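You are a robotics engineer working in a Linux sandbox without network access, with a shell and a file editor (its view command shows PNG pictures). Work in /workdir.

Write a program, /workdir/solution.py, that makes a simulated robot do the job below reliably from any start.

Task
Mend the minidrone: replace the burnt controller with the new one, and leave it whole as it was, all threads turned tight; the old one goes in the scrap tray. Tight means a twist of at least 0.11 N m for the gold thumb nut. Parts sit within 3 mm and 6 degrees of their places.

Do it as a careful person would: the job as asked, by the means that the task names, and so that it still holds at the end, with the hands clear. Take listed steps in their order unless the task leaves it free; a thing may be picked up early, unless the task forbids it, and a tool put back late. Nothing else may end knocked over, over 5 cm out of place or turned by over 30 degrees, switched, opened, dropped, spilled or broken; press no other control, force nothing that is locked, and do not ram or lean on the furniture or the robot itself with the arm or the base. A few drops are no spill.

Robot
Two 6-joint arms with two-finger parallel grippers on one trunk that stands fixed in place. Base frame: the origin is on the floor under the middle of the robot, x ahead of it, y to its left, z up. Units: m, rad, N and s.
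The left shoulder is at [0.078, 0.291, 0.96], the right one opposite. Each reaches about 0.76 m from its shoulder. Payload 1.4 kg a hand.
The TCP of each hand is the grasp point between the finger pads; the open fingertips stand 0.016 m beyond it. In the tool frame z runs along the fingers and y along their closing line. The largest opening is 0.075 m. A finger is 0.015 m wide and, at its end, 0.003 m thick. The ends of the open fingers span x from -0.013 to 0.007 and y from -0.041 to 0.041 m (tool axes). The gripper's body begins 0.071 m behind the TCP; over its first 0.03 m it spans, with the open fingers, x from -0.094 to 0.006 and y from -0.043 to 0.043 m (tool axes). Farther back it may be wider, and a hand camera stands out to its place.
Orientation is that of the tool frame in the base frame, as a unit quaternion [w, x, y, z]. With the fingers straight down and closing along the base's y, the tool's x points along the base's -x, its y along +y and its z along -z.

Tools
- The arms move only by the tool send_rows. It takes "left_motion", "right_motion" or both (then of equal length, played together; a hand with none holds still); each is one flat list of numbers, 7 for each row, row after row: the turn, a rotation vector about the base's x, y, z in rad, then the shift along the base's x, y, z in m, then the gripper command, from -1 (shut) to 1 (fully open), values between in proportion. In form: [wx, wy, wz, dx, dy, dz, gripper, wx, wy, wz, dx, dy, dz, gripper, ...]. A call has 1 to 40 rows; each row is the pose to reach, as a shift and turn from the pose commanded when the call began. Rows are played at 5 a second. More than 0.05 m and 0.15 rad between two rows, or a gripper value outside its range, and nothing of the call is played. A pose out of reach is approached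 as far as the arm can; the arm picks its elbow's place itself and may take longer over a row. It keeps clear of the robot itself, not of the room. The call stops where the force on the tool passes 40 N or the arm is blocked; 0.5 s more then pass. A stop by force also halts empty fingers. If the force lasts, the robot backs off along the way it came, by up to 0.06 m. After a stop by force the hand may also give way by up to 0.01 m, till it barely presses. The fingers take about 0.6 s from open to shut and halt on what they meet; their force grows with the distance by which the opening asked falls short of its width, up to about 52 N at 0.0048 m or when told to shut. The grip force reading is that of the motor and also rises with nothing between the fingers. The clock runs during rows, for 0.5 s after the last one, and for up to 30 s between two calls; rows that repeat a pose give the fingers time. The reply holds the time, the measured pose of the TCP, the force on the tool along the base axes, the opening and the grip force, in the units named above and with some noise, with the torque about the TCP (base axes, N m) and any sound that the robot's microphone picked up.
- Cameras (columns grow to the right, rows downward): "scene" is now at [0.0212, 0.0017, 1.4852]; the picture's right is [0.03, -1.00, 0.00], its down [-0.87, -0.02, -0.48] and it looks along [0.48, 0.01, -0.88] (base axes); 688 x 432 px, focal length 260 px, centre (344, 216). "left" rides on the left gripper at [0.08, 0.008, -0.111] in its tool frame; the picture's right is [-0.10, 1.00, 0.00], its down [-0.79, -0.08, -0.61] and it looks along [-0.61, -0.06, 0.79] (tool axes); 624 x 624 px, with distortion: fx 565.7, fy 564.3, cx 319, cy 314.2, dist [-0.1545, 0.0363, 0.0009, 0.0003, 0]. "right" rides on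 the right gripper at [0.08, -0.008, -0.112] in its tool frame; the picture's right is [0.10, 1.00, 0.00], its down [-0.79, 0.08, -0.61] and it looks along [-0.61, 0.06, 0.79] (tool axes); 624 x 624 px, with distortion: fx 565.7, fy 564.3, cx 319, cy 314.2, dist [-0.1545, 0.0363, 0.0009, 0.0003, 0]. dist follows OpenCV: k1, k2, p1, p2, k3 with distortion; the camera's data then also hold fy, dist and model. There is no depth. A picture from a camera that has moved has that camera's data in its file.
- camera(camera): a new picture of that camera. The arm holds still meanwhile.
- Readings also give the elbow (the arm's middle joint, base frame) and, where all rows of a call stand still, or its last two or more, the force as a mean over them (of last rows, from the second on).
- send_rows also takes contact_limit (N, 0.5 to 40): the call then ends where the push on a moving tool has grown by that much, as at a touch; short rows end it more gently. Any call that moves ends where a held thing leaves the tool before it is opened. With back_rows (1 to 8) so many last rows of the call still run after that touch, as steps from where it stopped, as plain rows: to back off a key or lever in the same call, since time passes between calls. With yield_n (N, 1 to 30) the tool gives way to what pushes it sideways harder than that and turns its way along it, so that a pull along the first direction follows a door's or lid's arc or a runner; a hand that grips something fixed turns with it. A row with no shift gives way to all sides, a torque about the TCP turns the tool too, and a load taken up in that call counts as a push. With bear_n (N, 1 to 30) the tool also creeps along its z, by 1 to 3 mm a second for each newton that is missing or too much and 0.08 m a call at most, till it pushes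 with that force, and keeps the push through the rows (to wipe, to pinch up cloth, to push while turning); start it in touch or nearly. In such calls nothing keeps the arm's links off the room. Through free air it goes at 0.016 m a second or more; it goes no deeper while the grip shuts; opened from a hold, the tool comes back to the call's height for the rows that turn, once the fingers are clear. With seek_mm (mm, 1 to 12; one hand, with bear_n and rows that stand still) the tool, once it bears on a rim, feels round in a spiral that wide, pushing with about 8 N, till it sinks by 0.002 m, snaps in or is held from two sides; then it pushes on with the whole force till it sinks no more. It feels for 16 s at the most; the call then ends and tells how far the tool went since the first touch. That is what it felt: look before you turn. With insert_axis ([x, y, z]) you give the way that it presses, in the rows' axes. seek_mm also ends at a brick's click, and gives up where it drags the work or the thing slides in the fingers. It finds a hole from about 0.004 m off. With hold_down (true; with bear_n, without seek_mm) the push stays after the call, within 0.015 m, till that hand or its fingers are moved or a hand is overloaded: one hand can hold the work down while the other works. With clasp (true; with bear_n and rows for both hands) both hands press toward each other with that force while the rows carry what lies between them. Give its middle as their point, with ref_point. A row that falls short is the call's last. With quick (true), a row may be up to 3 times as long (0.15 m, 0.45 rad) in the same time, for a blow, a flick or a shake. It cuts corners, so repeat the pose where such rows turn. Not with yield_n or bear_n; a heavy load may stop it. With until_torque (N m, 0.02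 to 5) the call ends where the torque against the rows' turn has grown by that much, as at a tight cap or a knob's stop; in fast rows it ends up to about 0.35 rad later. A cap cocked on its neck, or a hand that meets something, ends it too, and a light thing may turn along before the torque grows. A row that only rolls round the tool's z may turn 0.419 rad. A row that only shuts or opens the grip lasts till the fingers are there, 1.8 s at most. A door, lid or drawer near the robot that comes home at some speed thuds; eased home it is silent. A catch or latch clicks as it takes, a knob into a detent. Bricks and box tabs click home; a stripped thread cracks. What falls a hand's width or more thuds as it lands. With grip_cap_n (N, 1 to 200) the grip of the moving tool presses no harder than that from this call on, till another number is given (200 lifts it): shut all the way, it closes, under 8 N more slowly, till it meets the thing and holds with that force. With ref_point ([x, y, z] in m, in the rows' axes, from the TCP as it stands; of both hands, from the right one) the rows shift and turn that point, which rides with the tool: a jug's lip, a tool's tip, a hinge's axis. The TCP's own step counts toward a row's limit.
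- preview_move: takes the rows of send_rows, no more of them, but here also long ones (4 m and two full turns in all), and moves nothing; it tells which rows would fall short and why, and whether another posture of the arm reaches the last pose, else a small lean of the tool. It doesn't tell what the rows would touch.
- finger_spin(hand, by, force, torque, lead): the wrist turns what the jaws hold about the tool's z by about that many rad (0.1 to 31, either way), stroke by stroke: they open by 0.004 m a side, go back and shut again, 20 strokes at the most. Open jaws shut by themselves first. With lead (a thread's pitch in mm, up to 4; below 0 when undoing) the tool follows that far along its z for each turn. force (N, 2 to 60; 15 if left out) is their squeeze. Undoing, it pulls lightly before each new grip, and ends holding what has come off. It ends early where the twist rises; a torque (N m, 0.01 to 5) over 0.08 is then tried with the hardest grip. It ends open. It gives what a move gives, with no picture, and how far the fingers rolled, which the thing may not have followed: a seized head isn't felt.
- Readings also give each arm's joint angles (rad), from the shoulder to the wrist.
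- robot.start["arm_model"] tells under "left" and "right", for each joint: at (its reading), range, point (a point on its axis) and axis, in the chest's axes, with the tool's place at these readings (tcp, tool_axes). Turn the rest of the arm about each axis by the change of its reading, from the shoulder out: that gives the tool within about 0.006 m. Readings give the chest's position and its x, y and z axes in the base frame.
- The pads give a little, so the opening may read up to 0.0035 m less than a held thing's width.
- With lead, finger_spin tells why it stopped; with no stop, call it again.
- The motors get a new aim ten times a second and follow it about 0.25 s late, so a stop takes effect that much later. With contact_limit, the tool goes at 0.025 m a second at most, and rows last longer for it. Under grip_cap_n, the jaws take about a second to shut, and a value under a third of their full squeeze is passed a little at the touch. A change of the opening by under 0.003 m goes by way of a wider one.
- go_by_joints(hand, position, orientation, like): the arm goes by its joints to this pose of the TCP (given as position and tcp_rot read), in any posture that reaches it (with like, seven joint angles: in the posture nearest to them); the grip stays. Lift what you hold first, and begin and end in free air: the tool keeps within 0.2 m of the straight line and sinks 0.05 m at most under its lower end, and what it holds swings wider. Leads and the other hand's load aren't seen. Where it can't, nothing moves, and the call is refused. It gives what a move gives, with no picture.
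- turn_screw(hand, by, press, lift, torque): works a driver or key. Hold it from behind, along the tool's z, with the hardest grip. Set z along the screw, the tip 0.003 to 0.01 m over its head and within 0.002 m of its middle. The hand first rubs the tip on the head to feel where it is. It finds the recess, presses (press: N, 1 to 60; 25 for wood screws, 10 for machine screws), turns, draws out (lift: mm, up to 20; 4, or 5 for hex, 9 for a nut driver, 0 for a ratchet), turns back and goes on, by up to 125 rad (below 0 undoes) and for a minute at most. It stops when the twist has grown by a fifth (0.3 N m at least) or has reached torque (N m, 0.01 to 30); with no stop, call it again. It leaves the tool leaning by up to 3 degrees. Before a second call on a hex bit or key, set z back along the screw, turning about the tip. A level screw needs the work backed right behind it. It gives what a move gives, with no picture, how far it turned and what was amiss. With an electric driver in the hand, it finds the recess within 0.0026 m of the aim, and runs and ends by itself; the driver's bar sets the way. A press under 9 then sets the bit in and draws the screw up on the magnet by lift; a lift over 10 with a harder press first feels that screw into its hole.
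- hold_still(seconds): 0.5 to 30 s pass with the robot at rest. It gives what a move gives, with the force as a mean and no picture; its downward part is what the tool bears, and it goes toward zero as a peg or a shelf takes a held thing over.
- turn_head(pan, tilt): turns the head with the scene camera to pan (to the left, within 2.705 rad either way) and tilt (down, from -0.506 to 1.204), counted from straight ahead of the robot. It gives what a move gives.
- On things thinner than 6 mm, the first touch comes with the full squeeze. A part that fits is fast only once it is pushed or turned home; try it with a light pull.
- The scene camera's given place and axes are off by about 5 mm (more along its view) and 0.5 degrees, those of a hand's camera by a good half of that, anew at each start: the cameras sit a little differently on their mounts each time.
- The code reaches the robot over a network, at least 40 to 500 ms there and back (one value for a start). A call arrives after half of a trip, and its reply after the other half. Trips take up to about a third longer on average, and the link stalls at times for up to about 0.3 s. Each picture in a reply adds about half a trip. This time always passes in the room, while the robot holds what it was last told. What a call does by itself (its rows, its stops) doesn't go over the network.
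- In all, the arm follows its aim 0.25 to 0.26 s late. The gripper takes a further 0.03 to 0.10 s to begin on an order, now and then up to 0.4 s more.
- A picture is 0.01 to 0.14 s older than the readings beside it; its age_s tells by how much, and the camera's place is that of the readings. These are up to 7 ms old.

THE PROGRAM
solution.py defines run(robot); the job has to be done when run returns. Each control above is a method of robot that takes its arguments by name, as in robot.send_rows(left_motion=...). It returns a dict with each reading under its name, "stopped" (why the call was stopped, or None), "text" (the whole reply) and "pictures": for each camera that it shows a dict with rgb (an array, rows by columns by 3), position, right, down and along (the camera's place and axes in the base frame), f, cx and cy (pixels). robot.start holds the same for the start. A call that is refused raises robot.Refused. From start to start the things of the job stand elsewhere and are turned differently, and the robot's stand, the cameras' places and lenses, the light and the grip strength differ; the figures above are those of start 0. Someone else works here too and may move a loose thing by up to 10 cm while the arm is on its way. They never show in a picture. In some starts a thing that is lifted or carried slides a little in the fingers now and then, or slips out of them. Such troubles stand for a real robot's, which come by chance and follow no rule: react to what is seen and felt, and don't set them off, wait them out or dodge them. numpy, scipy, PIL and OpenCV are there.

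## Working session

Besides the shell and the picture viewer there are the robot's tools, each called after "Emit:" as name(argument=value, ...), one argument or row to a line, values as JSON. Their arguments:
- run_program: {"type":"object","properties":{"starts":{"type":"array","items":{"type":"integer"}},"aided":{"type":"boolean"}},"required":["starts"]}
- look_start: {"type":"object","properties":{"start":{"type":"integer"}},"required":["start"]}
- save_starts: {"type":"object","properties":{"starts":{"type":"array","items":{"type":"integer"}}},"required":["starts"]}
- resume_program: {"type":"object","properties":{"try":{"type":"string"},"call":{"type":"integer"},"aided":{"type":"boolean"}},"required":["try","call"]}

Start 0 reads:
time_s: 0.0
left_position: [0.2943, 0.1676, 1.0178]
left_tcp_rot: [0.01, 0.003, 1.0, 0.004]
left_wrist_force: [-0.7, -0.1, -0.2]
left_ft_torque: [0.01, 0.0, 0.0]
left_finger_gap: 0.0751
left_grasp_force: 0.1
left_joint angles: [0.454, 0.133, 0.0, 1.531, 1.463, 1.588, 0.449]
left_elbow: [0.1112, 0.277, 1.2219]
right_position: [0.2671, -0.0644, 1.0176]
right_tcp_rot: [0.009, -0.01, 1.0, 0.0]
right_wrist_force: [-1.3, 0.1, 0.4]
right_ft_torque: [-0.03, -0.01, 0.04]
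right_finger_gap: 0.0751
right_grasp_force: 0.1
right_joint angles: [0.761, 0.281, 0.0, 1.351, 1.496, 1.583, 0.742]
right_elbow: [0.1254, -0.2351, 1.2141]
chest position: [-0.0, 0.0001, 0.9601]
chest axes: [[1.0, 0.0004, 0.0], [-0.0004, 1.0, 0.0], [0.0, 0.0, 1.0]]
head pan, tilt: [0.024, 1.066]
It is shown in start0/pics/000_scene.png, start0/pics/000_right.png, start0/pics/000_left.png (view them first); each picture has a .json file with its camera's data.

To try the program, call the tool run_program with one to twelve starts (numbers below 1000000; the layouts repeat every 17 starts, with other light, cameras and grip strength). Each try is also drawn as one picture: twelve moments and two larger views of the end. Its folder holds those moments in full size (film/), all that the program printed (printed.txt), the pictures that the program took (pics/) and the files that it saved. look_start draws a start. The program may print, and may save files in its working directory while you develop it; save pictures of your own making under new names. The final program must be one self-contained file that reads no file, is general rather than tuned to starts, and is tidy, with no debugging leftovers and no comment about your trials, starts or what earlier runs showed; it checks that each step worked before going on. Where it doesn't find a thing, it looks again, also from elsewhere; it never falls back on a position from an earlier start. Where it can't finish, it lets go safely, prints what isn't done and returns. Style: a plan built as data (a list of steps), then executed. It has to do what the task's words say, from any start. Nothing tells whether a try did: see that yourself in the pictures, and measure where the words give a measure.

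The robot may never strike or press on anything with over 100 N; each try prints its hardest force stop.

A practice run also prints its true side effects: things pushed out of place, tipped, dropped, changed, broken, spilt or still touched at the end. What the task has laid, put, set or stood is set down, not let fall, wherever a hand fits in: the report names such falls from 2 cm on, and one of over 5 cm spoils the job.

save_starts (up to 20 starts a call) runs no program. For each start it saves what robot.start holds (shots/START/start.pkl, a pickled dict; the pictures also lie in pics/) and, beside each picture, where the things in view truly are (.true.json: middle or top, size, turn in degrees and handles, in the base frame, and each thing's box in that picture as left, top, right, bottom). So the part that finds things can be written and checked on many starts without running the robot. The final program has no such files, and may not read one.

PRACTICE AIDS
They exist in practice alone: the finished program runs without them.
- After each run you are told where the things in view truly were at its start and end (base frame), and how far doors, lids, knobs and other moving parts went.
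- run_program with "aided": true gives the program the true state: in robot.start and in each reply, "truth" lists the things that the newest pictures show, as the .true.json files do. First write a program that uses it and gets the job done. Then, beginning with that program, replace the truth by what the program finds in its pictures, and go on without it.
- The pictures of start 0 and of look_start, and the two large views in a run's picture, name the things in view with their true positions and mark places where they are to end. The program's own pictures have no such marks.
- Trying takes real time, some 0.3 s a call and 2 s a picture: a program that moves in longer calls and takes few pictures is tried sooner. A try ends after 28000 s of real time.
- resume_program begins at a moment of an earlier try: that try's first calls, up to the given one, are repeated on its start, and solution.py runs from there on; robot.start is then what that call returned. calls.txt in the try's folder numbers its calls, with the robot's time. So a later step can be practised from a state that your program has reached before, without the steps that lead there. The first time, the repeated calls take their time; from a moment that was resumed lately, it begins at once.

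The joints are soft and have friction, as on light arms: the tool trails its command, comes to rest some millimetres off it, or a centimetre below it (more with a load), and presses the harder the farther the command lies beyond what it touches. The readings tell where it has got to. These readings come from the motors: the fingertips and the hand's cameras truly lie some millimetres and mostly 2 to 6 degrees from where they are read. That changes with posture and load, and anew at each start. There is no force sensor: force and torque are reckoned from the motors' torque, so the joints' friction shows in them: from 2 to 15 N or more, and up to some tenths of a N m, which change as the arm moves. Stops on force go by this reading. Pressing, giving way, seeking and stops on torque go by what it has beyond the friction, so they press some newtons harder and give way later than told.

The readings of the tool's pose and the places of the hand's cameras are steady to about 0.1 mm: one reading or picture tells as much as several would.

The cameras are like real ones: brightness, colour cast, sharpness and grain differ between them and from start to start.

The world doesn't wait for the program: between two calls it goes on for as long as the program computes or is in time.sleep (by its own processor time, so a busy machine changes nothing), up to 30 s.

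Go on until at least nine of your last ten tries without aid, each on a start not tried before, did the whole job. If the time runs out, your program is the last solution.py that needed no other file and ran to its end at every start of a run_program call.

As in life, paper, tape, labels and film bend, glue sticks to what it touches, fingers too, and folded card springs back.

```bash
cd /workdir; ls -laR . | head -50; for f in start0/pics/*.json; do echo $f; cat $f; echo; done
```

```text
.:
total 16
drwxr-xr-x  4 agent agent 4096 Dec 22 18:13 .
drwxr-xr-x 22 root  root  4096 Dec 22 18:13 ..
drwxr-xr-x  2 agent agent 4096 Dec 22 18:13 pics
drwxr-xr-x  3 agent agent 4096 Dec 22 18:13 start0

./pics:
total 8
drwxr-xr-x 2 agent agent 4096 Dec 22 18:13 .
drwxr-xr-x 4 agent agent 4096 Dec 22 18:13 ..

./start0:
total 12
drwxr-xr-x 3 agent agent 4096 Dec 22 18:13 .
drwxr-xr-x 4 agent agent 4096 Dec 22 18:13 ..
drwxr-xr-x 2 agent agent 4096 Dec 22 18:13 pics

./start0/pics:
total 1412
drwxr-xr-x 2 agent agent   4096 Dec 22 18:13 .
drwxr-xr-x 3 agent agent   4096 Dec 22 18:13 ..
-rw-r--r-- 1 agent agent    275 Jan  1  1970 000_left.json
-rw-r--r-- 1 agent agent 472691 Jan  1  1970 000_left.png
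-rw-r--r-- 1 agent agent    276 Jan  1  1970 000_right.json
-rw-r--r-- 1 agent agent 504615 Jan  1  1970 000_right.png
-rw-r--r-- 1 agent agent    198 Jan  1  1970 000_scene.json
-rw-r--r-- 1 agent agent 440258 Jan  1  1970 000_scene.png
start0/pics/000_left.json
{"position": [0.2128, 0.176, 1.1273], "right": [0.1021, 0.9947, 0.0097], "down": [0.7724, -0.0854, 0.6293], "along": [0.6269, -0.0568, -0.777], "f": 565.7, "cx": 319.0, "cy": 314.2, "fy": 564.3, "dist": [-0.1545, 0.0363, 0.0009, 0.0003, 0], "model": "radial", "age_s": 0.119}
start0/pics/000_right.json
{"position": [0.1855, -0.0738, 1.1272], "right": [-0.1177, 0.9931, -0.003], "down": [0.7724, 0.0934, 0.6282], "along": [0.6241, 0.0716, -0.778], "f": 565.7, "cx": 319.0, "cy": 314.2, "fy": 564.3, "dist": [-0.1545, 0.0363, 0.0009, 0.0003, 0], "model": "radial", "age_s": 0.102}
start0/pics/000_scene.json
{"position": [0.0212, 0.0017, 1.4852], "right": [0.0256, -0.9997, 0.0], "down": [-0.8748, -0.0224, -0.4839], "along": [0.4838, 0.0124, -0.8751], "f": 259.9, "cx": 344.0, "cy": 216.0, "age_s": 0.129}
```

View /workdir/start0/pics/000_scene.png

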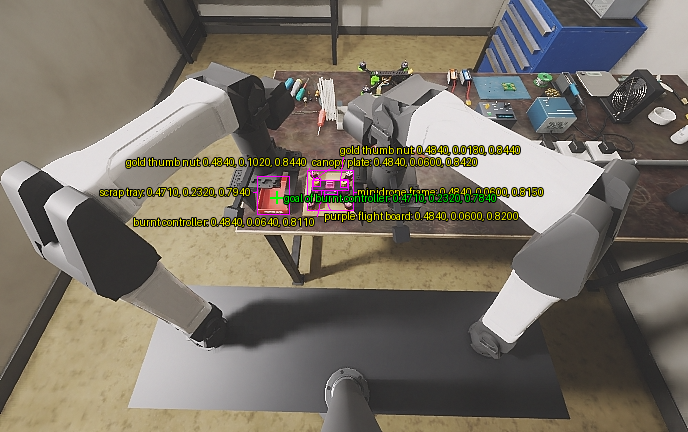

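View /workdir/start0/pics/000_right.png

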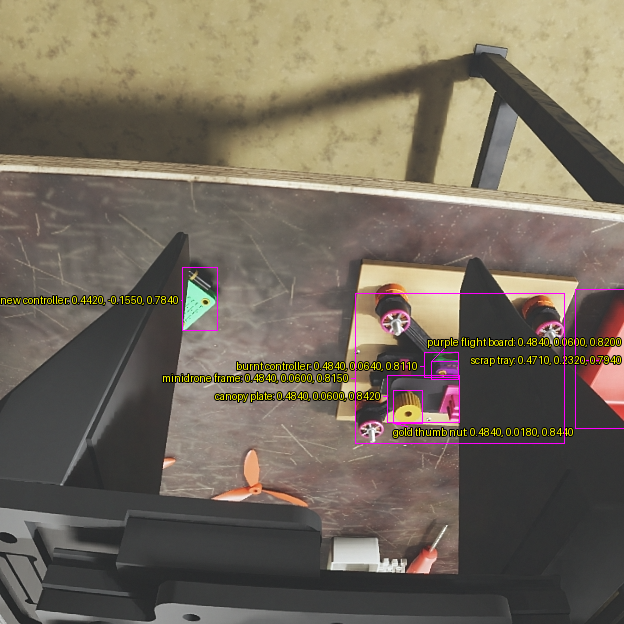

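View /workdir/start0/pics/000_left.png

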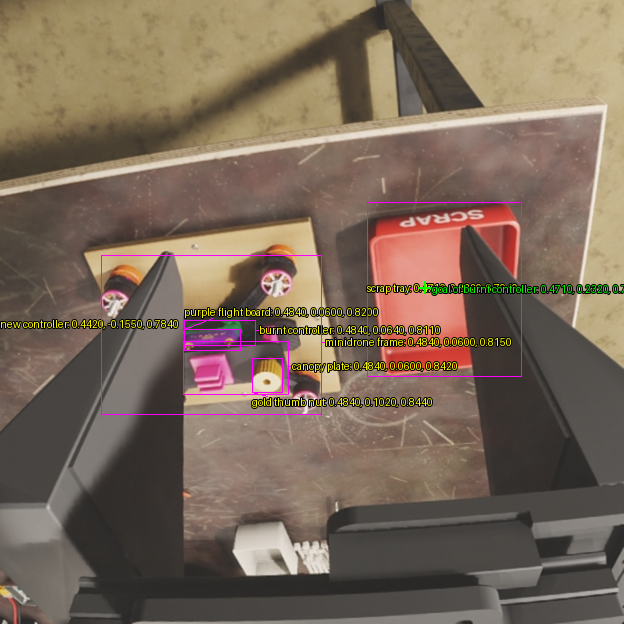

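Emit:
save_starts(
  starts=[0,1,2,3,4,5,6,7,8,9,10,11,12,13,14,15,16],
)

```text
shots/0: start.pkl, pics/000_scene.true.json, pics/000_right.true.json, pics/000_left.true.json
shots/1: start.pkl, pics/000_scene.true.json, pics/000_right.true.json, pics/000_left.true.json
shots/2: start.pkl, pics/000_scene.true.json, pics/000_right.true.json, pics/000_left.true.json
shots/3: start.pkl, pics/000_scene.true.json, pics/000_right.true.json, pics/000_left.true.json
shots/4: start.pkl, pics/000_scene.true.json, pics/000_right.true.json, pics/000_left.true.json
shots/5: start.pkl, pics/000_scene.true.json, pics/000_right.true.json, pics/000_left.true.json
shots/6: start.pkl, pics/000_scene.true.json, pics/000_right.true.json, pics/000_left.true.json
shots/7: start.pkl, pics/000_scene.true.json, pics/000_right.true.json, pics/000_left.true.json
shots/8: start.pkl, pics/000_scene.true.json, pics/000_right.true.json, pics/000_left.true.json
shots/9: start.pkl, pics/000_scene.true.json, pics/000_right.true.json, pics/000_left.true.json
shots/10: start.pkl, pics/000_scene.true.json, pics/000_right.true.json, pics/000_left.true.json
shots/11: start.pkl, pics/000_scene.true.json, pics/000_right.true.json, pics/000_left.true.json
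shots/12: start.pkl, pics/000_scene.true.json, pics/000_right.true.json, pics/000_left.true.json
shots/13: start.pkl, pics/000_scene.true.json, pics/000_right.true.json, pics/000_left.true.json
shots/14: start.pkl, pics/000_scene.true.json, pics/000_right.true.json, pics/000_left.true.json
shots/15: start.pkl, pics/000_scene.true.json, pics/000_right.true.json, pics/000_left.true.json
shots/16: start.pkl, pics/000_scene.true.json, pics/000_right.true.json, pics/000_left.true.json
```

```bash
cd /workdir; ls -la shots/0 shots/0/pics; for c in scene left right; do cat shots/0/pics/000_$c.true.json; echo; done; python3 -c "
import pickle
d=pickle.load(open('shots/0/start.pkl','rb'))
for k,v in d.items():
    if k=='pictures':
        for c,p in v.items(): print(c,{a:(b if a!='rgb' else b.shape) for a,b in p.items()})
    else: print(k,':',v)
"; nproc; free -g; python3 -V; pip list 2>/dev/null
```

```text
shots/0:
total 3172
drwxr-xr-x  3 agent agent    4096 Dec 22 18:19 .
drwxr-xr-x 19 agent agent    4096 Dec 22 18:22 ..
drwxr-xr-x  2 agent agent    4096 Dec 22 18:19 pics
-rw-r--r--  1 agent agent 3232892 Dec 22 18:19 start.pkl

shots/0/pics:
total 1436
drwxr-xr-x 2 agent agent   4096 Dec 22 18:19 .
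drwxr-xr-x 3 agent agent   4096 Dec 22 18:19 ..
-rw-r--r-- 1 agent agent    275 Jan  1  1970 000_left.json
-rw-r--r-- 1 agent agent 480948 Jan  1  1970 000_left.png
-rw-r--r-- 1 agent agent   1482 Jan  1  1970 000_left.true.json
-rw-r--r-- 1 agent agent    276 Jan  1  1970 000_right.json
-rw-r--r-- 1 agent agent 515023 Jan  1  1970 000_right.png
-rw-r--r-- 1 agent agent   1483 Jan  1  1970 000_right.true.json
-rw-r--r-- 1 agent agent    198 Jan  1  1970 000_scene.json
-rw-r--r-- 1 agent agent 436301 Jan  1  1970 000_scene.png
-rw-r--r-- 1 agent agent   1483 Jan  1  1970 000_scene.true.json
{"time_s": 0.0, "things": [{"name": "new controller", "centre": [0.442, -0.155, 0.784], "size": [0.051, 0.043, 0.009], "yaw": -41.0, "tilt": 0, "foot_top_z": [0.78, 0.789]}, {"name": "purple flight board", "centre": [0.484, 0.06, 0.82], "size": [0.04, 0.04, 0.009], "yaw": -90.0, "tilt": 0, "foot_top_z": [0.816, 0.825], "box": [324, 190, 337, 194]}, {"name": "canopy plate", "centre": [0.484, 0.06, 0.842], "size": [0.108, 0.036, 0.02], "yaw": -90.0, "tilt": 0, "foot_top_z": [0.832, 0.852], "box": [312, 180, 348, 190]}, {"name": "gold thumb nut", "centre": [0.484, 0.102, 0.844], "size": [0.02, 0.02, 0.019], "yaw": -90.0, "tilt": 0, "foot_top_z": [0.834, 0.853], "box": [313, 178, 320, 186]}, {"name": "gold thumb nut", "centre": [0.484, 0.018, 0.844], "size": [0.02, 0.02, 0.019], "yaw": -90.0, "tilt": 0, "foot_top_z": [0.834, 0.853], "box": [340, 179, 347, 187]}, {"name": "burnt controller", "centre": [0.484, 0.064, 0.811], "size": [0.051, 0.043, 0.009], "yaw": -90.0, "tilt": 0, "foot_top_z": [0.807, 0.816], "box": [321, 190, 337, 196]}, {"name": "scrap tray", "top": [0.471, 0.232, 0.784], "size": [0.092, 0.122], "yaw": 90.0}, {"name": "scrap tray", "centre": [0.471, 0.232, 0.794], "size":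 [0.1, 0.13, 0.028], "yaw": -90.0, "tilt": 0, "foot_top_z": [0.78, 0.808], "box": [257, 176, 289, 214]}, {"name": "minidrone frame", "centre": [0.484, 0.06, 0.815], "size": [0.141, 0.141, 0.052], "yaw": -90.0, "tilt": 0, "foot_top_z": [0.789, 0.84], "box": [307, 170, 353, 210]}]}
{"time_s": 0.0, "things": [{"name": "new controller", "centre": [0.442, -0.155, 0.784], "size": [0.051, 0.043, 0.009], "yaw": -41.0, "tilt": 0, "foot_top_z": [0.78, 0.789], "box": [-17, 302, -6, 341]}, {"name": "purple flight board", "centre": [0.484, 0.06, 0.82], "size": [0.04, 0.04, 0.009], "yaw": -90.0, "tilt": 0, "foot_top_z": [0.816, 0.825], "box": [184, 329, 240, 350]}, {"name": "canopy plate", "centre": [0.484, 0.06, 0.842], "size": [0.108, 0.036, 0.02], "yaw": -90.0, "tilt": 0, "foot_top_z": [0.832, 0.852], "box": [183, 341, 288, 394]}, {"name": "gold thumb nut", "centre": [0.484, 0.102, 0.844], "size": [0.02, 0.02, 0.019], "yaw": -90.0, "tilt": 0, "foot_top_z": [0.834, 0.853], "box": [252, 358, 282, 392]}, {"name": "gold thumb nut", "centre": [0.484, 0.018, 0.844], "size": [0.02, 0.02, 0.019], "yaw": -90.0, "tilt": 0, "foot_top_z": [0.834, 0.853]}, {"name": "burnt controller", "centre": [0.484, 0.064, 0.811], "size": [0.051, 0.043, 0.009], "yaw": -90.0, "tilt": 0, "foot_top_z": [0.807, 0.816], "box": [184, 320, 255, 345]}, {"name": "scrap tray", "top": [0.471, 0.232, 0.784], "size": [0.092, 0.122], "yaw": 90.0}, {"name": "scrap tray", "centre": [0.471, 0.232, 0.794], "size": [0.1, 0.13, 0.028], "yaw": -90.0, "tilt": 0, "foot_top_z": [0.78, 0.808], "box": [367, 202, 521, 376]}, {"name": "minidrone frame", "centre": [0.484, 0.06, 0.815], "size": [0.141, 0.141, 0.052], "yaw": -90.0, "tilt": 0, "foot_top_z": [0.789, 0.84], "box": [101, 255, 321, 414]}]}
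{"time_s": 0.0, "things": [{"name": "new controller", "centre": [0.442, -0.155, 0.784], "size": [0.051, 0.043, 0.009], "yaw": -41.0, "tilt": 0, "foot_top_z": [0.78, 0.789], "box": [182, 267, 217, 330]}, {"name": "purple flight board", "centre": [0.484, 0.06, 0.82], "size": [0.04, 0.04, 0.009], "yaw": -90.0, "tilt": 0, "foot_top_z": [0.816, 0.825], "box": [431, 361, 458, 379]}, {"name": "canopy plate", "centre": [0.484, 0.06, 0.842], "size": [0.108, 0.036, 0.02], "yaw": -90.0, "tilt": 0, "foot_top_z": [0.832, 0.852], "box": [387, 375, 459, 422]}, {"name": "gold thumb nut", "centre": [0.484, 0.102, 0.844], "size": [0.02, 0.02, 0.019], "yaw": -90.0, "tilt": 0, "foot_top_z": [0.834, 0.853]}, {"name": "gold thumb nut", "centre": [0.484, 0.018, 0.844], "size": [0.02, 0.02, 0.019], "yaw": -90.0, "tilt": 0, "foot_top_z": [0.834, 0.853], "box": [393, 390, 422, 423]}, {"name": "burnt controller", "centre": [0.484, 0.064, 0.811], "size": [0.051, 0.043, 0.009], "yaw": -90.0, "tilt": 0, "foot_top_z": [0.807, 0.816], "box": [424, 352, 458, 377]}, {"name": "scrap tray", "top": [0.471, 0.232, 0.784], "size": [0.092, 0.122], "yaw": 90.0}, {"name": "scrap tray", "centre": [0.471, 0.232, 0.794], "size": [0.1, 0.13, 0.028], "yaw": -90.0, "tilt": 0, "foot_top_z": [0.78, 0.808], "box": [575, 289, 655, 428]}, {"name": "minidrone frame", "centre": [0.484, 0.06, 0.815], "size": [0.141, 0.141, 0.052], "yaw": -90.0, "tilt": 0, "foot_top_z": [0.789, 0.84], "box": [355, 293, 564, 443]}]}
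stopped : None
text : time_s: 0.0
left_position: [0.2943, 0.1676, 1.0178]
left_tcp_rot: [0.01, 0.003, 1.0, 0.004]
left_wrist_force: [-0.7, -0.1, -0.2]
left_ft_torque: [0.01, 0.0, 0.0]
left_finger_gap: 0.0751
left_grasp_force: 0.1
left_joint angles: [0.454, 0.133, 0.0, 1.531, 1.463, 1.588, 0.449]
left_elbow: [0.1112, 0.277, 1.2219]
right_position: [0.2671, -0.0644, 1.0176]
right_tcp_rot: [0.009, -0.01, 1.0, 0.0]
right_wrist_force: [-1.3, 0.1, 0.4]
right_ft_torque: [-0.03, -0.01, 0.04]
right_finger_gap: 0.0751
right_grasp_force: 0.1
right_joint angles: [0.761, 0.281, 0.0, 1.351, 1.496, 1.583, 0.742]
right_elbow: [0.1254, -0.2351, 1.2141]
chest position: [-0.0, 0.0001, 0.9601]
chest axes: [[1.0, 0.0004, 0.0], [-0.0004, 1.0, 0.0], [0.0, 0.0, 1.0]]
head pan, tilt: [0.024, 1.066]
time_s : 0.0
left_position : [0.2943, 0.1676, 1.0178]
left_tcp_rot : [0.01, 0.003, 1.0, 0.004]
left_wrist_force : [-0.7, -0.1, -0.2]
left_ft_torque : [0.01, 0.0, 0.0]
left_finger_gap : 0.0751
left_grasp_force : 0.1
left_joint angles : [0.454, 0.133, 0.0, 1.531, 1.463, 1.588, 0.449]
left_elbow : [0.1112, 0.277, 1.2219]
right_position : [0.2671, -0.0644, 1.0176]
right_tcp_rot : [0.009, -0.01, 1.0, 0.0]
right_wrist_force : [-1.3, 0.1, 0.4]
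right_ft_torque : [-0.03, -0.01, 0.04]
right_finger_gap : 0.0751
right_grasp_force : 0.1
right_joint angles : [0.761, 0.281, 0.0, 1.351, 1.496, 1.583, 0.742]
right_elbow : [0.1254, -0.2351, 1.2141]
chest position : [-0.0, 0.0001, 0.9601]
chest axes : [[1.0, 0.0004, 0.0], [-0.0004, 1.0, 0.0], [0.0, 0.0, 1.0]]
head pan, tilt : [0.024, 1.066]
scene {'position': array([0.0212, 0.0017, 1.4852]), 'right': array([ 0.0256, -0.9997,  0.    ]), 'down': array([-0.8748, -0.0224, -0.4839]), 'along': array([ 0.4838,  0.0124, -0.8751]), 'f': 259.9, 'cx': 344.0, 'cy': 216.0, 'age_s': 0.129, 'rgb': (432, 688, 3)}
right {'position': array([ 0.1855, -0.0738,  1.1272]), 'right': array([-0.1177,  0.9931, -0.003 ]), 'down': array([0.7724, 0.0934, 0.6282]), 'along': array([ 0.6241,  0.0716, -0.778 ]), 'f': 565.7, 'cx': 319.0, 'cy': 314.2, 'fy': 564.3, 'dist': array([-0.1545,  0.0363,  0.0009,  0.0003,  0.    ]), 'model': 'radial', 'age_s': 0.102, 'rgb': (624, 624, 3)}
left {'position': array([0.2128, 0.176 , 1.1273]), 'right': array([0.1021, 0.9947, 0.0097]), 'down': array([ 0.7724, -0.0854,  0.6293]), 'along': array([ 0.6269, -0.0568, -0.777 ]), 'f': 565.7, 'cx': 319.0, 'cy': 314.2, 'fy': 564.3, 'dist': array([-0.1545,  0.0363,  0.0009,  0.0003,  0.    ]), 'model': 'radial', 'age_s': 0.119, 'rgb': (624, 624, 3)}
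arm_model : {'left': {'at': [0.45379, 0.13317, 0.0, 1.53013, 1.46241, 1.58738, 0.44838], 'range': [[-2.58309, 3.01942], [-1.53589, 2.05949], [0.0, 0.0], [0.03491, 3.05433], [-1.53589, 1.53589], [0.03491, 3.10669], [-2.05949, 2.05949]], 'point': [[0.06, 0.3, -0.0409], [0.078, 0.2912, 0.0], [0.078, 0.2912, 0.0], [0.1095, 0.2758, 0.2617], [0.3337, 0.1664, 0.2988], [0.3703, 0.1486, 0.2254], [0.3356, 0.1662, 0.1895]], 'axis': [[0.0, 0.0, -1.0], [0.4384, 0.8988, 0.0], [0.0, 0.0, 0.0], [0.4384, 0.8988, 0.0], [0.4384, 0.8988, 0.0], [0.8986, -0.4384, 0.0159], [-0.0215, -0.008, 0.9997]], 'slides': [False, False, False, False, False, False, False], 'tcp': [0.2944, 0.1675, 0.0576], 'tool_axes': [[-0.9998, 0.0055, -0.0215], [0.0053, 1.0, 0.0081], [0.0215, 0.008, -0.9997]]}, 'right': {'at': [0.76149, 0.28117, 0.0, 1.35036, 1.4961, 1.58371, 0.74159], 'range': [[-2.58309, 3.01942], [-1.53589, 2.05949], [0.0, 0.0], [0.03491, 3.05433], [-1.53589, 1.53589], [0.03491, 3.10669], [-2.05949, 2.05949]], 'point': [[0.06, -0.3, -0.0409], [0.0745, -0.2862, 0.0], [0.0745, -0.2862, 0.0], [0.1275, -0.2356, 0.2536], [0.3071, -0.0644, 0.2987], [0.3365, -0.0364, 0.2252], [0.3085, -0.0637, 0.1894]], 'axis': [[0.0, 0.0, 1.0], [-0.69, 0.7238, 0.0], [0.0, 0.0, 0.0], [-0.69, 0.7238, 0.0], [-0.69, 0.7238, 0.0], [-0.7237, -0.69, -0.014], [0.019, 0.0003, -0.9998]], 'slides': [False, False, False, False, False, False, False], 'tcp': [0.2671, -0.0645, 0.0576], 'tool_axes': [[-0.9996, -0.0199, -0.019], [-0.0199, 0.9998, 0.0], [0.019, 0.0003, -0.9998]]}}
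2
               total        used        free      shared  buff/cache   available
Mem:               3           0           3           0           0           3
Swap:              0           0           0
Python 3.13.15
```

```bash
cd /workdir; python3 -c "
import json,pickle
for s in range(17):
    t=json.load(open(f'shots/{s}/pics/000_scene.true.json'))['things']
    d=pickle.load(open(f'shots/{s}/start.pkl','rb'))
    print('---',s, d['left_position'], d['right_position'], d['chest position'], d['head pan, tilt'], d['pictures']['left']['f'], d['pictures']['left']['dist'])
    for x in t:
        if 'centre' in x: print('   ',x['name'],x['centre'],x['size'],x['yaw'],x['foot_top_z'],'box' in x)
"; python3 -c "import cv2,scipy,numpy,PIL;print(cv2.__version__,scipy.__version__,numpy.__version__,PIL.__version__)"; python3 -c "import matplotlib" ; python3 -c "import torch"; which gcc g++ cc
```

```text
--- 0 [0.2943, 0.1676, 1.0178] [0.2671, -0.0644, 1.0176] [-0.0, 0.0001, 0.9601] [0.024, 1.066] 565.7 [-0.1545  0.0363  0.0009  0.0003  0.    ]
    new controller [0.442, -0.155, 0.784] [0.051, 0.043, 0.009] -41.0 [0.78, 0.789] False
    purple flight board [0.484, 0.06, 0.82] [0.04, 0.04, 0.009] -90.0 [0.816, 0.825] True
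    canopy plate [0.484, 0.06, 0.842] [0.108, 0.036, 0.02] -90.0 [0.832, 0.852] True
    gold thumb nut [0.484, 0.102, 0.844] [0.02, 0.02, 0.019] -90.0 [0.834, 0.853] True
    gold thumb nut [0.484, 0.018, 0.844] [0.02, 0.02, 0.019] -90.0 [0.834, 0.853] True
    burnt controller [0.484, 0.064, 0.811] [0.051, 0.043, 0.009] -90.0 [0.807, 0.816] True
    scrap tray [0.471, 0.232, 0.794] [0.1, 0.13, 0.028] -90.0 [0.78, 0.808] True
    minidrone frame [0.484, 0.06, 0.815] [0.141, 0.141, 0.052] -90.0 [0.789, 0.84] True
--- 1 [0.2636, 0.0794, 1.0181] [0.2893, -0.164, 1.0177] [0.0, 0.0001, 0.9601] [-0.15, 1.101] 565.7 [-0.1545  0.0363  0.0009  0.0003  0.    ]
    new controller [0.407, -0.203, 0.784] [0.051, 0.043, 0.009] -63.0 [0.78, 0.789] True
    purple flight board [0.384, -0.04, 0.82] [0.04, 0.04, 0.009] -90.0 [0.816, 0.825] True
    canopy plate [0.384, -0.04, 0.842] [0.108, 0.036, 0.02] -90.0 [0.832, 0.852] True
    gold thumb nut [0.384, 0.002, 0.844] [0.02, 0.02, 0.019] -90.0 [0.834, 0.853] True
    gold thumb nut [0.384, -0.082, 0.844] [0.02, 0.02, 0.019] -90.0 [0.834, 0.853] True
    burnt controller [0.384, -0.036, 0.811] [0.051, 0.043, 0.009] -90.0 [0.807, 0.816] True
    scrap tray [0.371, 0.132, 0.794] [0.1, 0.13, 0.028] -90.0 [0.78, 0.808] True
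    minidrone frame [0.384, -0.04, 0.815] [0.141, 0.141, 0.052] -90.0 [0.789, 0.84] True
    orange left-turning propeller [0.576, -0.2, 0.783] [0.101, 0.111, 0.007] -171.0 [0.78, 0.787] True
    orange right-turning propeller [0.561, -0.342, 0.783] [0.101, 0.111, 0.007] -134.0 [0.78, 0.787] False
--- 2 [0.2664, 0.0712, 1.0191] [0.291, -0.162, 1.0169] [0.0, 0.0, 0.9598] [-0.094, 1.052] 565.7 [-0.1545  0.0363  0.0009  0.0003  0.    ]
    new controller [0.35, -0.294, 0.784] [0.051, 0.043, 0.009] -52.0 [0.78, 0.789] True
    purple flight board [0.434, -0.04, 0.82] [0.04, 0.04, 0.009] -90.0 [0.816, 0.825] True
    canopy plate [0.434, -0.04, 0.842] [0.108, 0.036, 0.02] -90.0 [0.832, 0.852] True
    gold thumb nut [0.434, 0.002, 0.844] [0.02, 0.02, 0.019] -90.0 [0.834, 0.853] True
    gold thumb nut [0.434, -0.082, 0.844] [0.02, 0.02, 0.019] -90.0 [0.834, 0.853] True
    burnt controller [0.434, -0.036, 0.811] [0.051, 0.043, 0.009] -90.0 [0.807, 0.816] True
    minidrone frame [0.434, -0.04, 0.815] [0.141, 0.141, 0.052] -90.0 [0.789, 0.84] True
    scrap tray [0.421, 0.132, 0.794] [0.1, 0.13, 0.028] -90.0 [0.78, 0.808] True
    orange left-turning propeller [0.626, -0.2, 0.783] [0.101, 0.111, 0.007] -171.0 [0.78, 0.787] True
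--- 3 [0.2658, 0.0764, 1.0186] [0.2858, -0.1742, 1.017] [0.0, -0.0, 0.96] [-0.016, 1.037] 565.7 [-0.1545  0.0363  0.0009  0.0003  0.    ]
    new controller [0.435, -0.183, 0.784] [0.051, 0.043, 0.009] 127.0 [0.78, 0.789] True
    purple flight board [0.434, -0.04, 0.82] [0.04, 0.04, 0.009] -90.0 [0.816, 0.825] True
    canopy plate [0.434, -0.04, 0.842] [0.108, 0.036, 0.02] -90.0 [0.832, 0.852] True
    gold thumb nut [0.434, 0.002, 0.844] [0.02, 0.02, 0.019] -90.0 [0.834, 0.853] True
    gold thumb nut [0.434, -0.082, 0.844] [0.02, 0.02, 0.019] -90.0 [0.834, 0.853] True
    burnt controller [0.434, -0.036, 0.811] [0.051, 0.043, 0.009] -90.0 [0.807, 0.816] True
    scrap tray [0.421, 0.132, 0.794] [0.1, 0.13, 0.028] -90.0 [0.78, 0.808] True
    minidrone frame [0.434, -0.04, 0.815] [0.141, 0.141, 0.052] -90.0 [0.789, 0.84] True
    orange left-turning propeller [0.626, -0.2, 0.783] [0.101, 0.111, 0.007] -171.0 [0.78, 0.787] True
    orange right-turning propeller [0.611, -0.342, 0.783] [0.101, 0.111, 0.007] -134.0 [0.78, 0.787] False
--- 4 [0.2886, 0.1681, 1.0194] [0.3984, -0.3008, 0.8831] [-0.0, -0.0001, 0.9601] [0.236, 0.899] 565.7 [-0.1545  0.0363  0.0009  0.0003  0.    ]
    new controller [0.502, -0.144, 0.784] [0.051, 0.043, 0.009] -99.0 [0.78, 0.789] True
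    purple flight board [0.534, 0.11, 0.82] [0.04, 0.04, 0.009] -90.0 [0.816, 0.825] True
    canopy plate [0.534, 0.11, 0.842] [0.108, 0.036, 0.02] -90.0 [0.832, 0.852] True
    gold thumb nut [0.534, 0.152, 0.844] [0.02, 0.02, 0.019] -90.0 [0.834, 0.853] True
    gold thumb nut [0.534, 0.068, 0.844] [0.02, 0.02, 0.019] -90.0 [0.834, 0.853] True
    burnt controller [0.534, 0.114, 0.811] [0.051, 0.043, 0.009] -90.0 [0.807, 0.816] True
    minidrone frame [0.534, 0.11, 0.815] [0.141, 0.141, 0.052] -90.0 [0.789, 0.84] True
    scrap tray [0.521, 0.282, 0.794] [0.1, 0.13, 0.028] -90.0 [0.78, 0.808] True
    orange right-turning propeller [0.711, -0.192, 0.783] [0.101, 0.111, 0.007] -134.0 [0.78, 0.787] True
    spare battery connector [0.763, -0.303, 0.784] [0.008, 0.016, 0.016] 131.0 [0.78, 0.788] True
4.12.0 1.16.1 2.3.5 12.3.0Traceback (most recent call last):
  File "<string>", line 8, in <module>
    if 'centre' in x: print('   ',x['name'],x['centre'],x['size'],x['yaw'],x['foot_top_z'],'box' in x)
                                                        ~^^^^^^^^
KeyError: 'size'
Traceback (most recent call last):
  File "<string>", line 1, in <module>
    import matplotlib
ModuleNotFoundError: No module named 'matplotlib'
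Traceback (most recent call last):
  File "<string>", line 1, in <module>
    import torch
ModuleNotFoundError: No module named 'torch'
which: no gcc in (/usr/local/sbin:/usr/local/bin:/usr/sbin:/usr/bin:/sbin:/bin)
which: no g++ in (/usr/local/sbin:/usr/local/bin:/usr/sbin:/usr/bin:/sbin:/bin)
which: no cc in (/usr/local/sbin:/usr/local/bin:/usr/sbin:/usr/bin:/sbin:/bin)
```

```bash
cd /workdir; mkdir -p tmp; python3 -c "
from PIL import Image
W=Image.new('RGB',(688*3,432*3))
for i in range(9):
    W.paste(Image.open(f'shots/{i}/pics/000_scene.png'),((i%3)*688,(i//3)*432))
W.save('tmp/scenes0.png')
W=Image.new('RGB',(688*3,432*3))
for i in range(8):
    W.paste(Image.open(f'shots/{i+9}/pics/000_scene.png'),((i%3)*688,(i//3)*432))
W.save('tmp/scenes1.png')
"
```

```text
(no output)
```

View /workdir/tmp/scenes0.png

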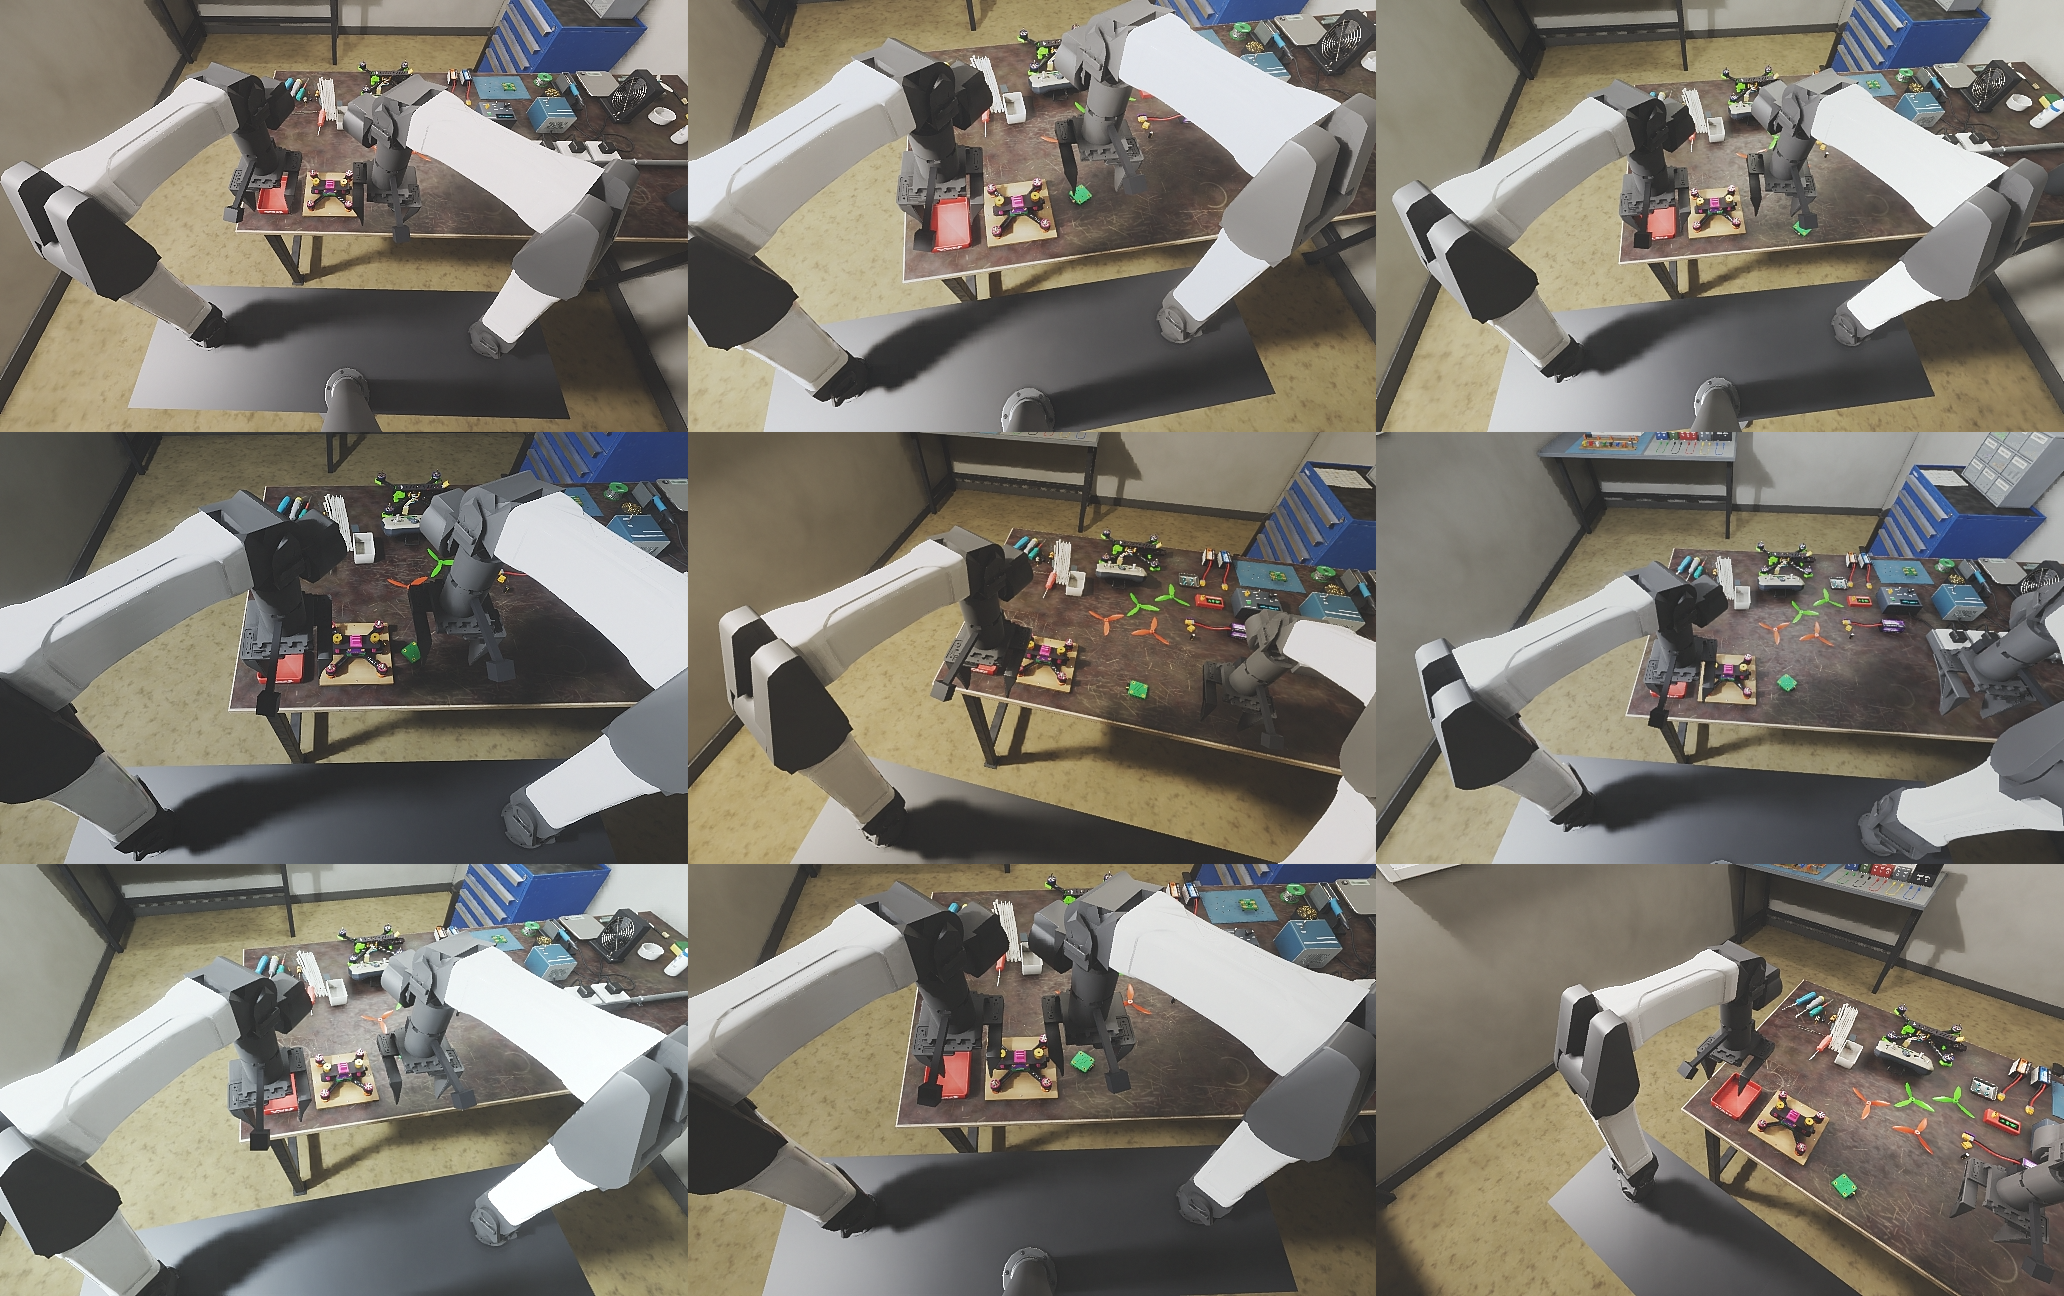

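```bash
cd /workdir; python3 -c "
import json,pickle
names={}
for s in range(17):
    d=pickle.load(open(f'shots/{s}/start.pkl','rb'))
    T={}
    for c in ['scene','left','right']:
        for x in json.load(open(f'shots/{s}/pics/000_{c}.true.json'))['things']:
            if 'centre' in x: T[x['name']]=x
    f=T['minidrone frame'];n=T.get('new controller');t=T['scrap tray']
    import numpy as np
    print(s, 'L',d['left_position'], 'R',d['right_position'],d['right_tcp_rot'], 'frame',f['centre'],f['yaw'],'new',n and (np.round(np.array(n['centre'])-f['centre'],3).tolist(),n['yaw']),'tray',np.round(np.array(t['centre'])-f['centre'],3).tolist(),t['yaw'], d['pictures']['left']['f'],d['pictures']['right']['f'],d['pictures']['scene']['f'])
    for k,x in T.items(): names.setdefault(k,(np.round(np.array(x['centre'])-f['centre'],3).tolist(),x.get('size')))
for k,v in names.items(): print(k,v)
"
```

```text
0 L [0.2943, 0.1676, 1.0178] R [0.2671, -0.0644, 1.0176] [0.009, -0.01, 1.0, 0.0] frame [0.484, 0.06, 0.815] -90.0 new ([-0.042, -0.215, -0.031], -41.0) tray [-0.013, 0.172, -0.021] -90.0 565.7 565.7 259.9
1 L [0.2636, 0.0794, 1.0181] R [0.2893, -0.164, 1.0177] [0.003, -0.009, 1.0, 0.011] frame [0.384, -0.04, 0.815] -90.0 new ([0.023, -0.163, -0.031], -63.0) tray [-0.013, 0.172, -0.021] -90.0 565.7 565.7 310.4
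2 L [0.2664, 0.0712, 1.0191] R [0.291, -0.162, 1.0169] [0.001, -0.008, 1.0, 0.006] frame [0.434, -0.04, 0.815] -90.0 new ([-0.084, -0.254, -0.031], -52.0) tray [-0.013, 0.172, -0.021] -90.0 565.7 565.7 266.8
3 L [0.2658, 0.0764, 1.0186] R [0.2858, -0.1742, 1.017] [0.004, -0.007, 1.0, 0.005] frame [0.434, -0.04, 0.815] -90.0 new ([0.001, -0.143, -0.031], 127.0) tray [-0.013, 0.172, -0.021] -90.0 565.7 565.7 338.4
4 L [0.2886, 0.1681, 1.0194] R [0.3984, -0.3008, 0.8831] [0.007, -0.004, 1.0, 0.008] frame [0.534, 0.11, 0.815] -90.0 new ([-0.032, -0.254, -0.031], -99.0) tray [-0.013, 0.172, -0.021] -90.0 565.7 565.7 307.2
5 L [0.2534, 0.0972, 1.0184] R [0.2621, -0.4561, 1.0136] [-0.012, 0.007, 1.0, -0.001] frame [0.434, 0.01, 0.815] -90.0 new ([-0.008, -0.181, -0.031], 45.0) tray [-0.013, 0.172, -0.021] -90.0 565.7 565.7 267.1
6 L [0.2686, 0.0603, 1.019] R [0.2758, -0.1881, 1.0172] [0.003, -0.005, 1.0, 0.012] frame [0.484, -0.09, 0.815] -90.0 new ([0.058, -0.201, -0.031], -11.0) tray [-0.013, 0.172, -0.021] -90.0 565.7 565.7 301.9
7 L [0.2591, 0.0957, 1.0182] R [0.2571, -0.0947, 1.0172] [0.007, -0.01, 1.0, 0.002] frame [0.384, 0.01, 0.815] -90.0 new ([0.007, -0.153, -0.031], 51.0) tray [-0.013, 0.172, -0.021] -90.0 565.7 565.7 325.8
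8 L [0.3067, 0.2489, 1.0169] R [0.3977, -0.3003, 0.8831] [0.005, -0.011, 1.0, -0.005] frame [0.434, 0.11, 0.815] -90.0 new ([-0.071, -0.19, -0.031], 68.0) tray [-0.013, 0.172, -0.021] -90.0 565.7 565.7 283.6
9 L [0.2627, 0.0696, 1.0191] R [0.2955, -0.1446, 1.0183] [-0.011, -0.007, 1.0, -0.002] frame [0.434, -0.04, 0.815] -90.0 new ([0.084, -0.149, -0.031], -94.0) tray [-0.013, 0.172, -0.021] -90.0 565.7 565.7 324.2
10 L [0.2583, 0.0954, 1.0185] R [0.2831, -0.1776, 1.0175] [0.005, -0.005, 1.0, 0.009] frame [0.434, -0.04, 0.815] -90.0 new ([0.017, -0.208, -0.031], 17.0) tray [-0.013, 0.172, -0.021] -90.0 565.7 565.7 264.6
11 L [0.2588, 0.1, 1.0175] R [0.2635, -0.4576, 1.0134] [-0.01, 0.008, 1.0, -0.006] frame [0.434, 0.01, 0.815] -90.0 new ([-0.07, -0.176, -0.031], -28.0) tray [-0.013, 0.172, -0.021] -90.0 565.7 565.7 302.7
12 L [0.2882, 0.1723, 1.0176] R [0.2634, -0.0633, 1.0183] [-0.002, -0.007, 1.0, 0.011] frame [0.384, 0.06, 0.815] -90.0 new ([0.02, -0.244, -0.031], -82.0) tray [-0.013, 0.172, -0.021] -90.0 565.7 565.7 317.7
13 L [0.3079, 0.3036, 1.0147] R [0.2963, -0.263, 1.0167] [0.005, -0.003, 1.0, 0.003] frame [0.384, -0.09, 0.815] -90.0 new ([-0.078, -0.147, -0.031], 4.0) tray [-0.013, 0.172, -0.021] -90.0 565.7 565.7 301.6
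14 L [0.2765, 0.1879, 1.017] R [0.2626, -0.0772, 1.017] [0.006, -0.01, 1.0, -0.002] frame [0.484, 0.06, 0.815] -90.0 new ([0.021, -0.168, -0.031], 49.0) tray [-0.013, 0.172, -0.021] -90.0 565.7 565.7 323.6
15 L [0.3017, 0.2584, 1.0177] R [0.3982, -0.3066, 0.8826] [0.005, -0.004, 1.0, -0.011] frame [0.434, 0.11, 0.815] -90.0 new ([0.052, -0.168, -0.031], -153.0) tray [-0.013, 0.172, -0.021] -90.0 565.7 565.7 290.2
16 L [0.2935, 0.1599, 1.0179] R [0.2597, -0.0882, 1.0169] [0.007, -0.01, 1.0, 0.0] frame [0.484, 0.06, 0.815] -90.0 new ([-0.077, -0.201, -0.031], -49.0) tray [-0.013, 0.172, -0.021] -90.0 565.7 565.7 318.2
new controller ([-0.042, -0.215, -0.031], [0.051, 0.043, 0.009])
purple flight board ([0.0, 0.0, 0.005], [0.04, 0.04, 0.009])
canopy plate ([0.0, 0.0, 0.027], [0.108, 0.036, 0.02])
gold thumb nut ([0.0, -0.042, 0.029], [0.02, 0.02, 0.019])
burnt controller ([0.0, 0.004, -0.004], [0.051, 0.043, 0.009])
scrap tray ([-0.013, 0.172, -0.021], [0.1, 0.13, 0.028])
minidrone frame ([0.0, 0.0, 0.0], [0.141, 0.141, 0.052])
orange left-turning propeller ([0.192, -0.16, -0.032], [0.101, 0.111, 0.007])
orange right-turning propeller ([0.177, -0.302, -0.032], [0.101, 0.111, 0.007])
spare battery connector ([0.229, -0.413, -0.031], [0.008, 0.016, 0.016])
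battery lead ([0.249, -0.471, -0.025], None)
purple battery plug ([0.255, -0.411, -0.031], [0.008, 0.016, 0.024])
purple flight battery ([0.236, -0.555, -0.02], [0.074, 0.034, 0.031])
capacitor ([0.187, -0.411, -0.025], [0.01, 0.01, 0.02])
```

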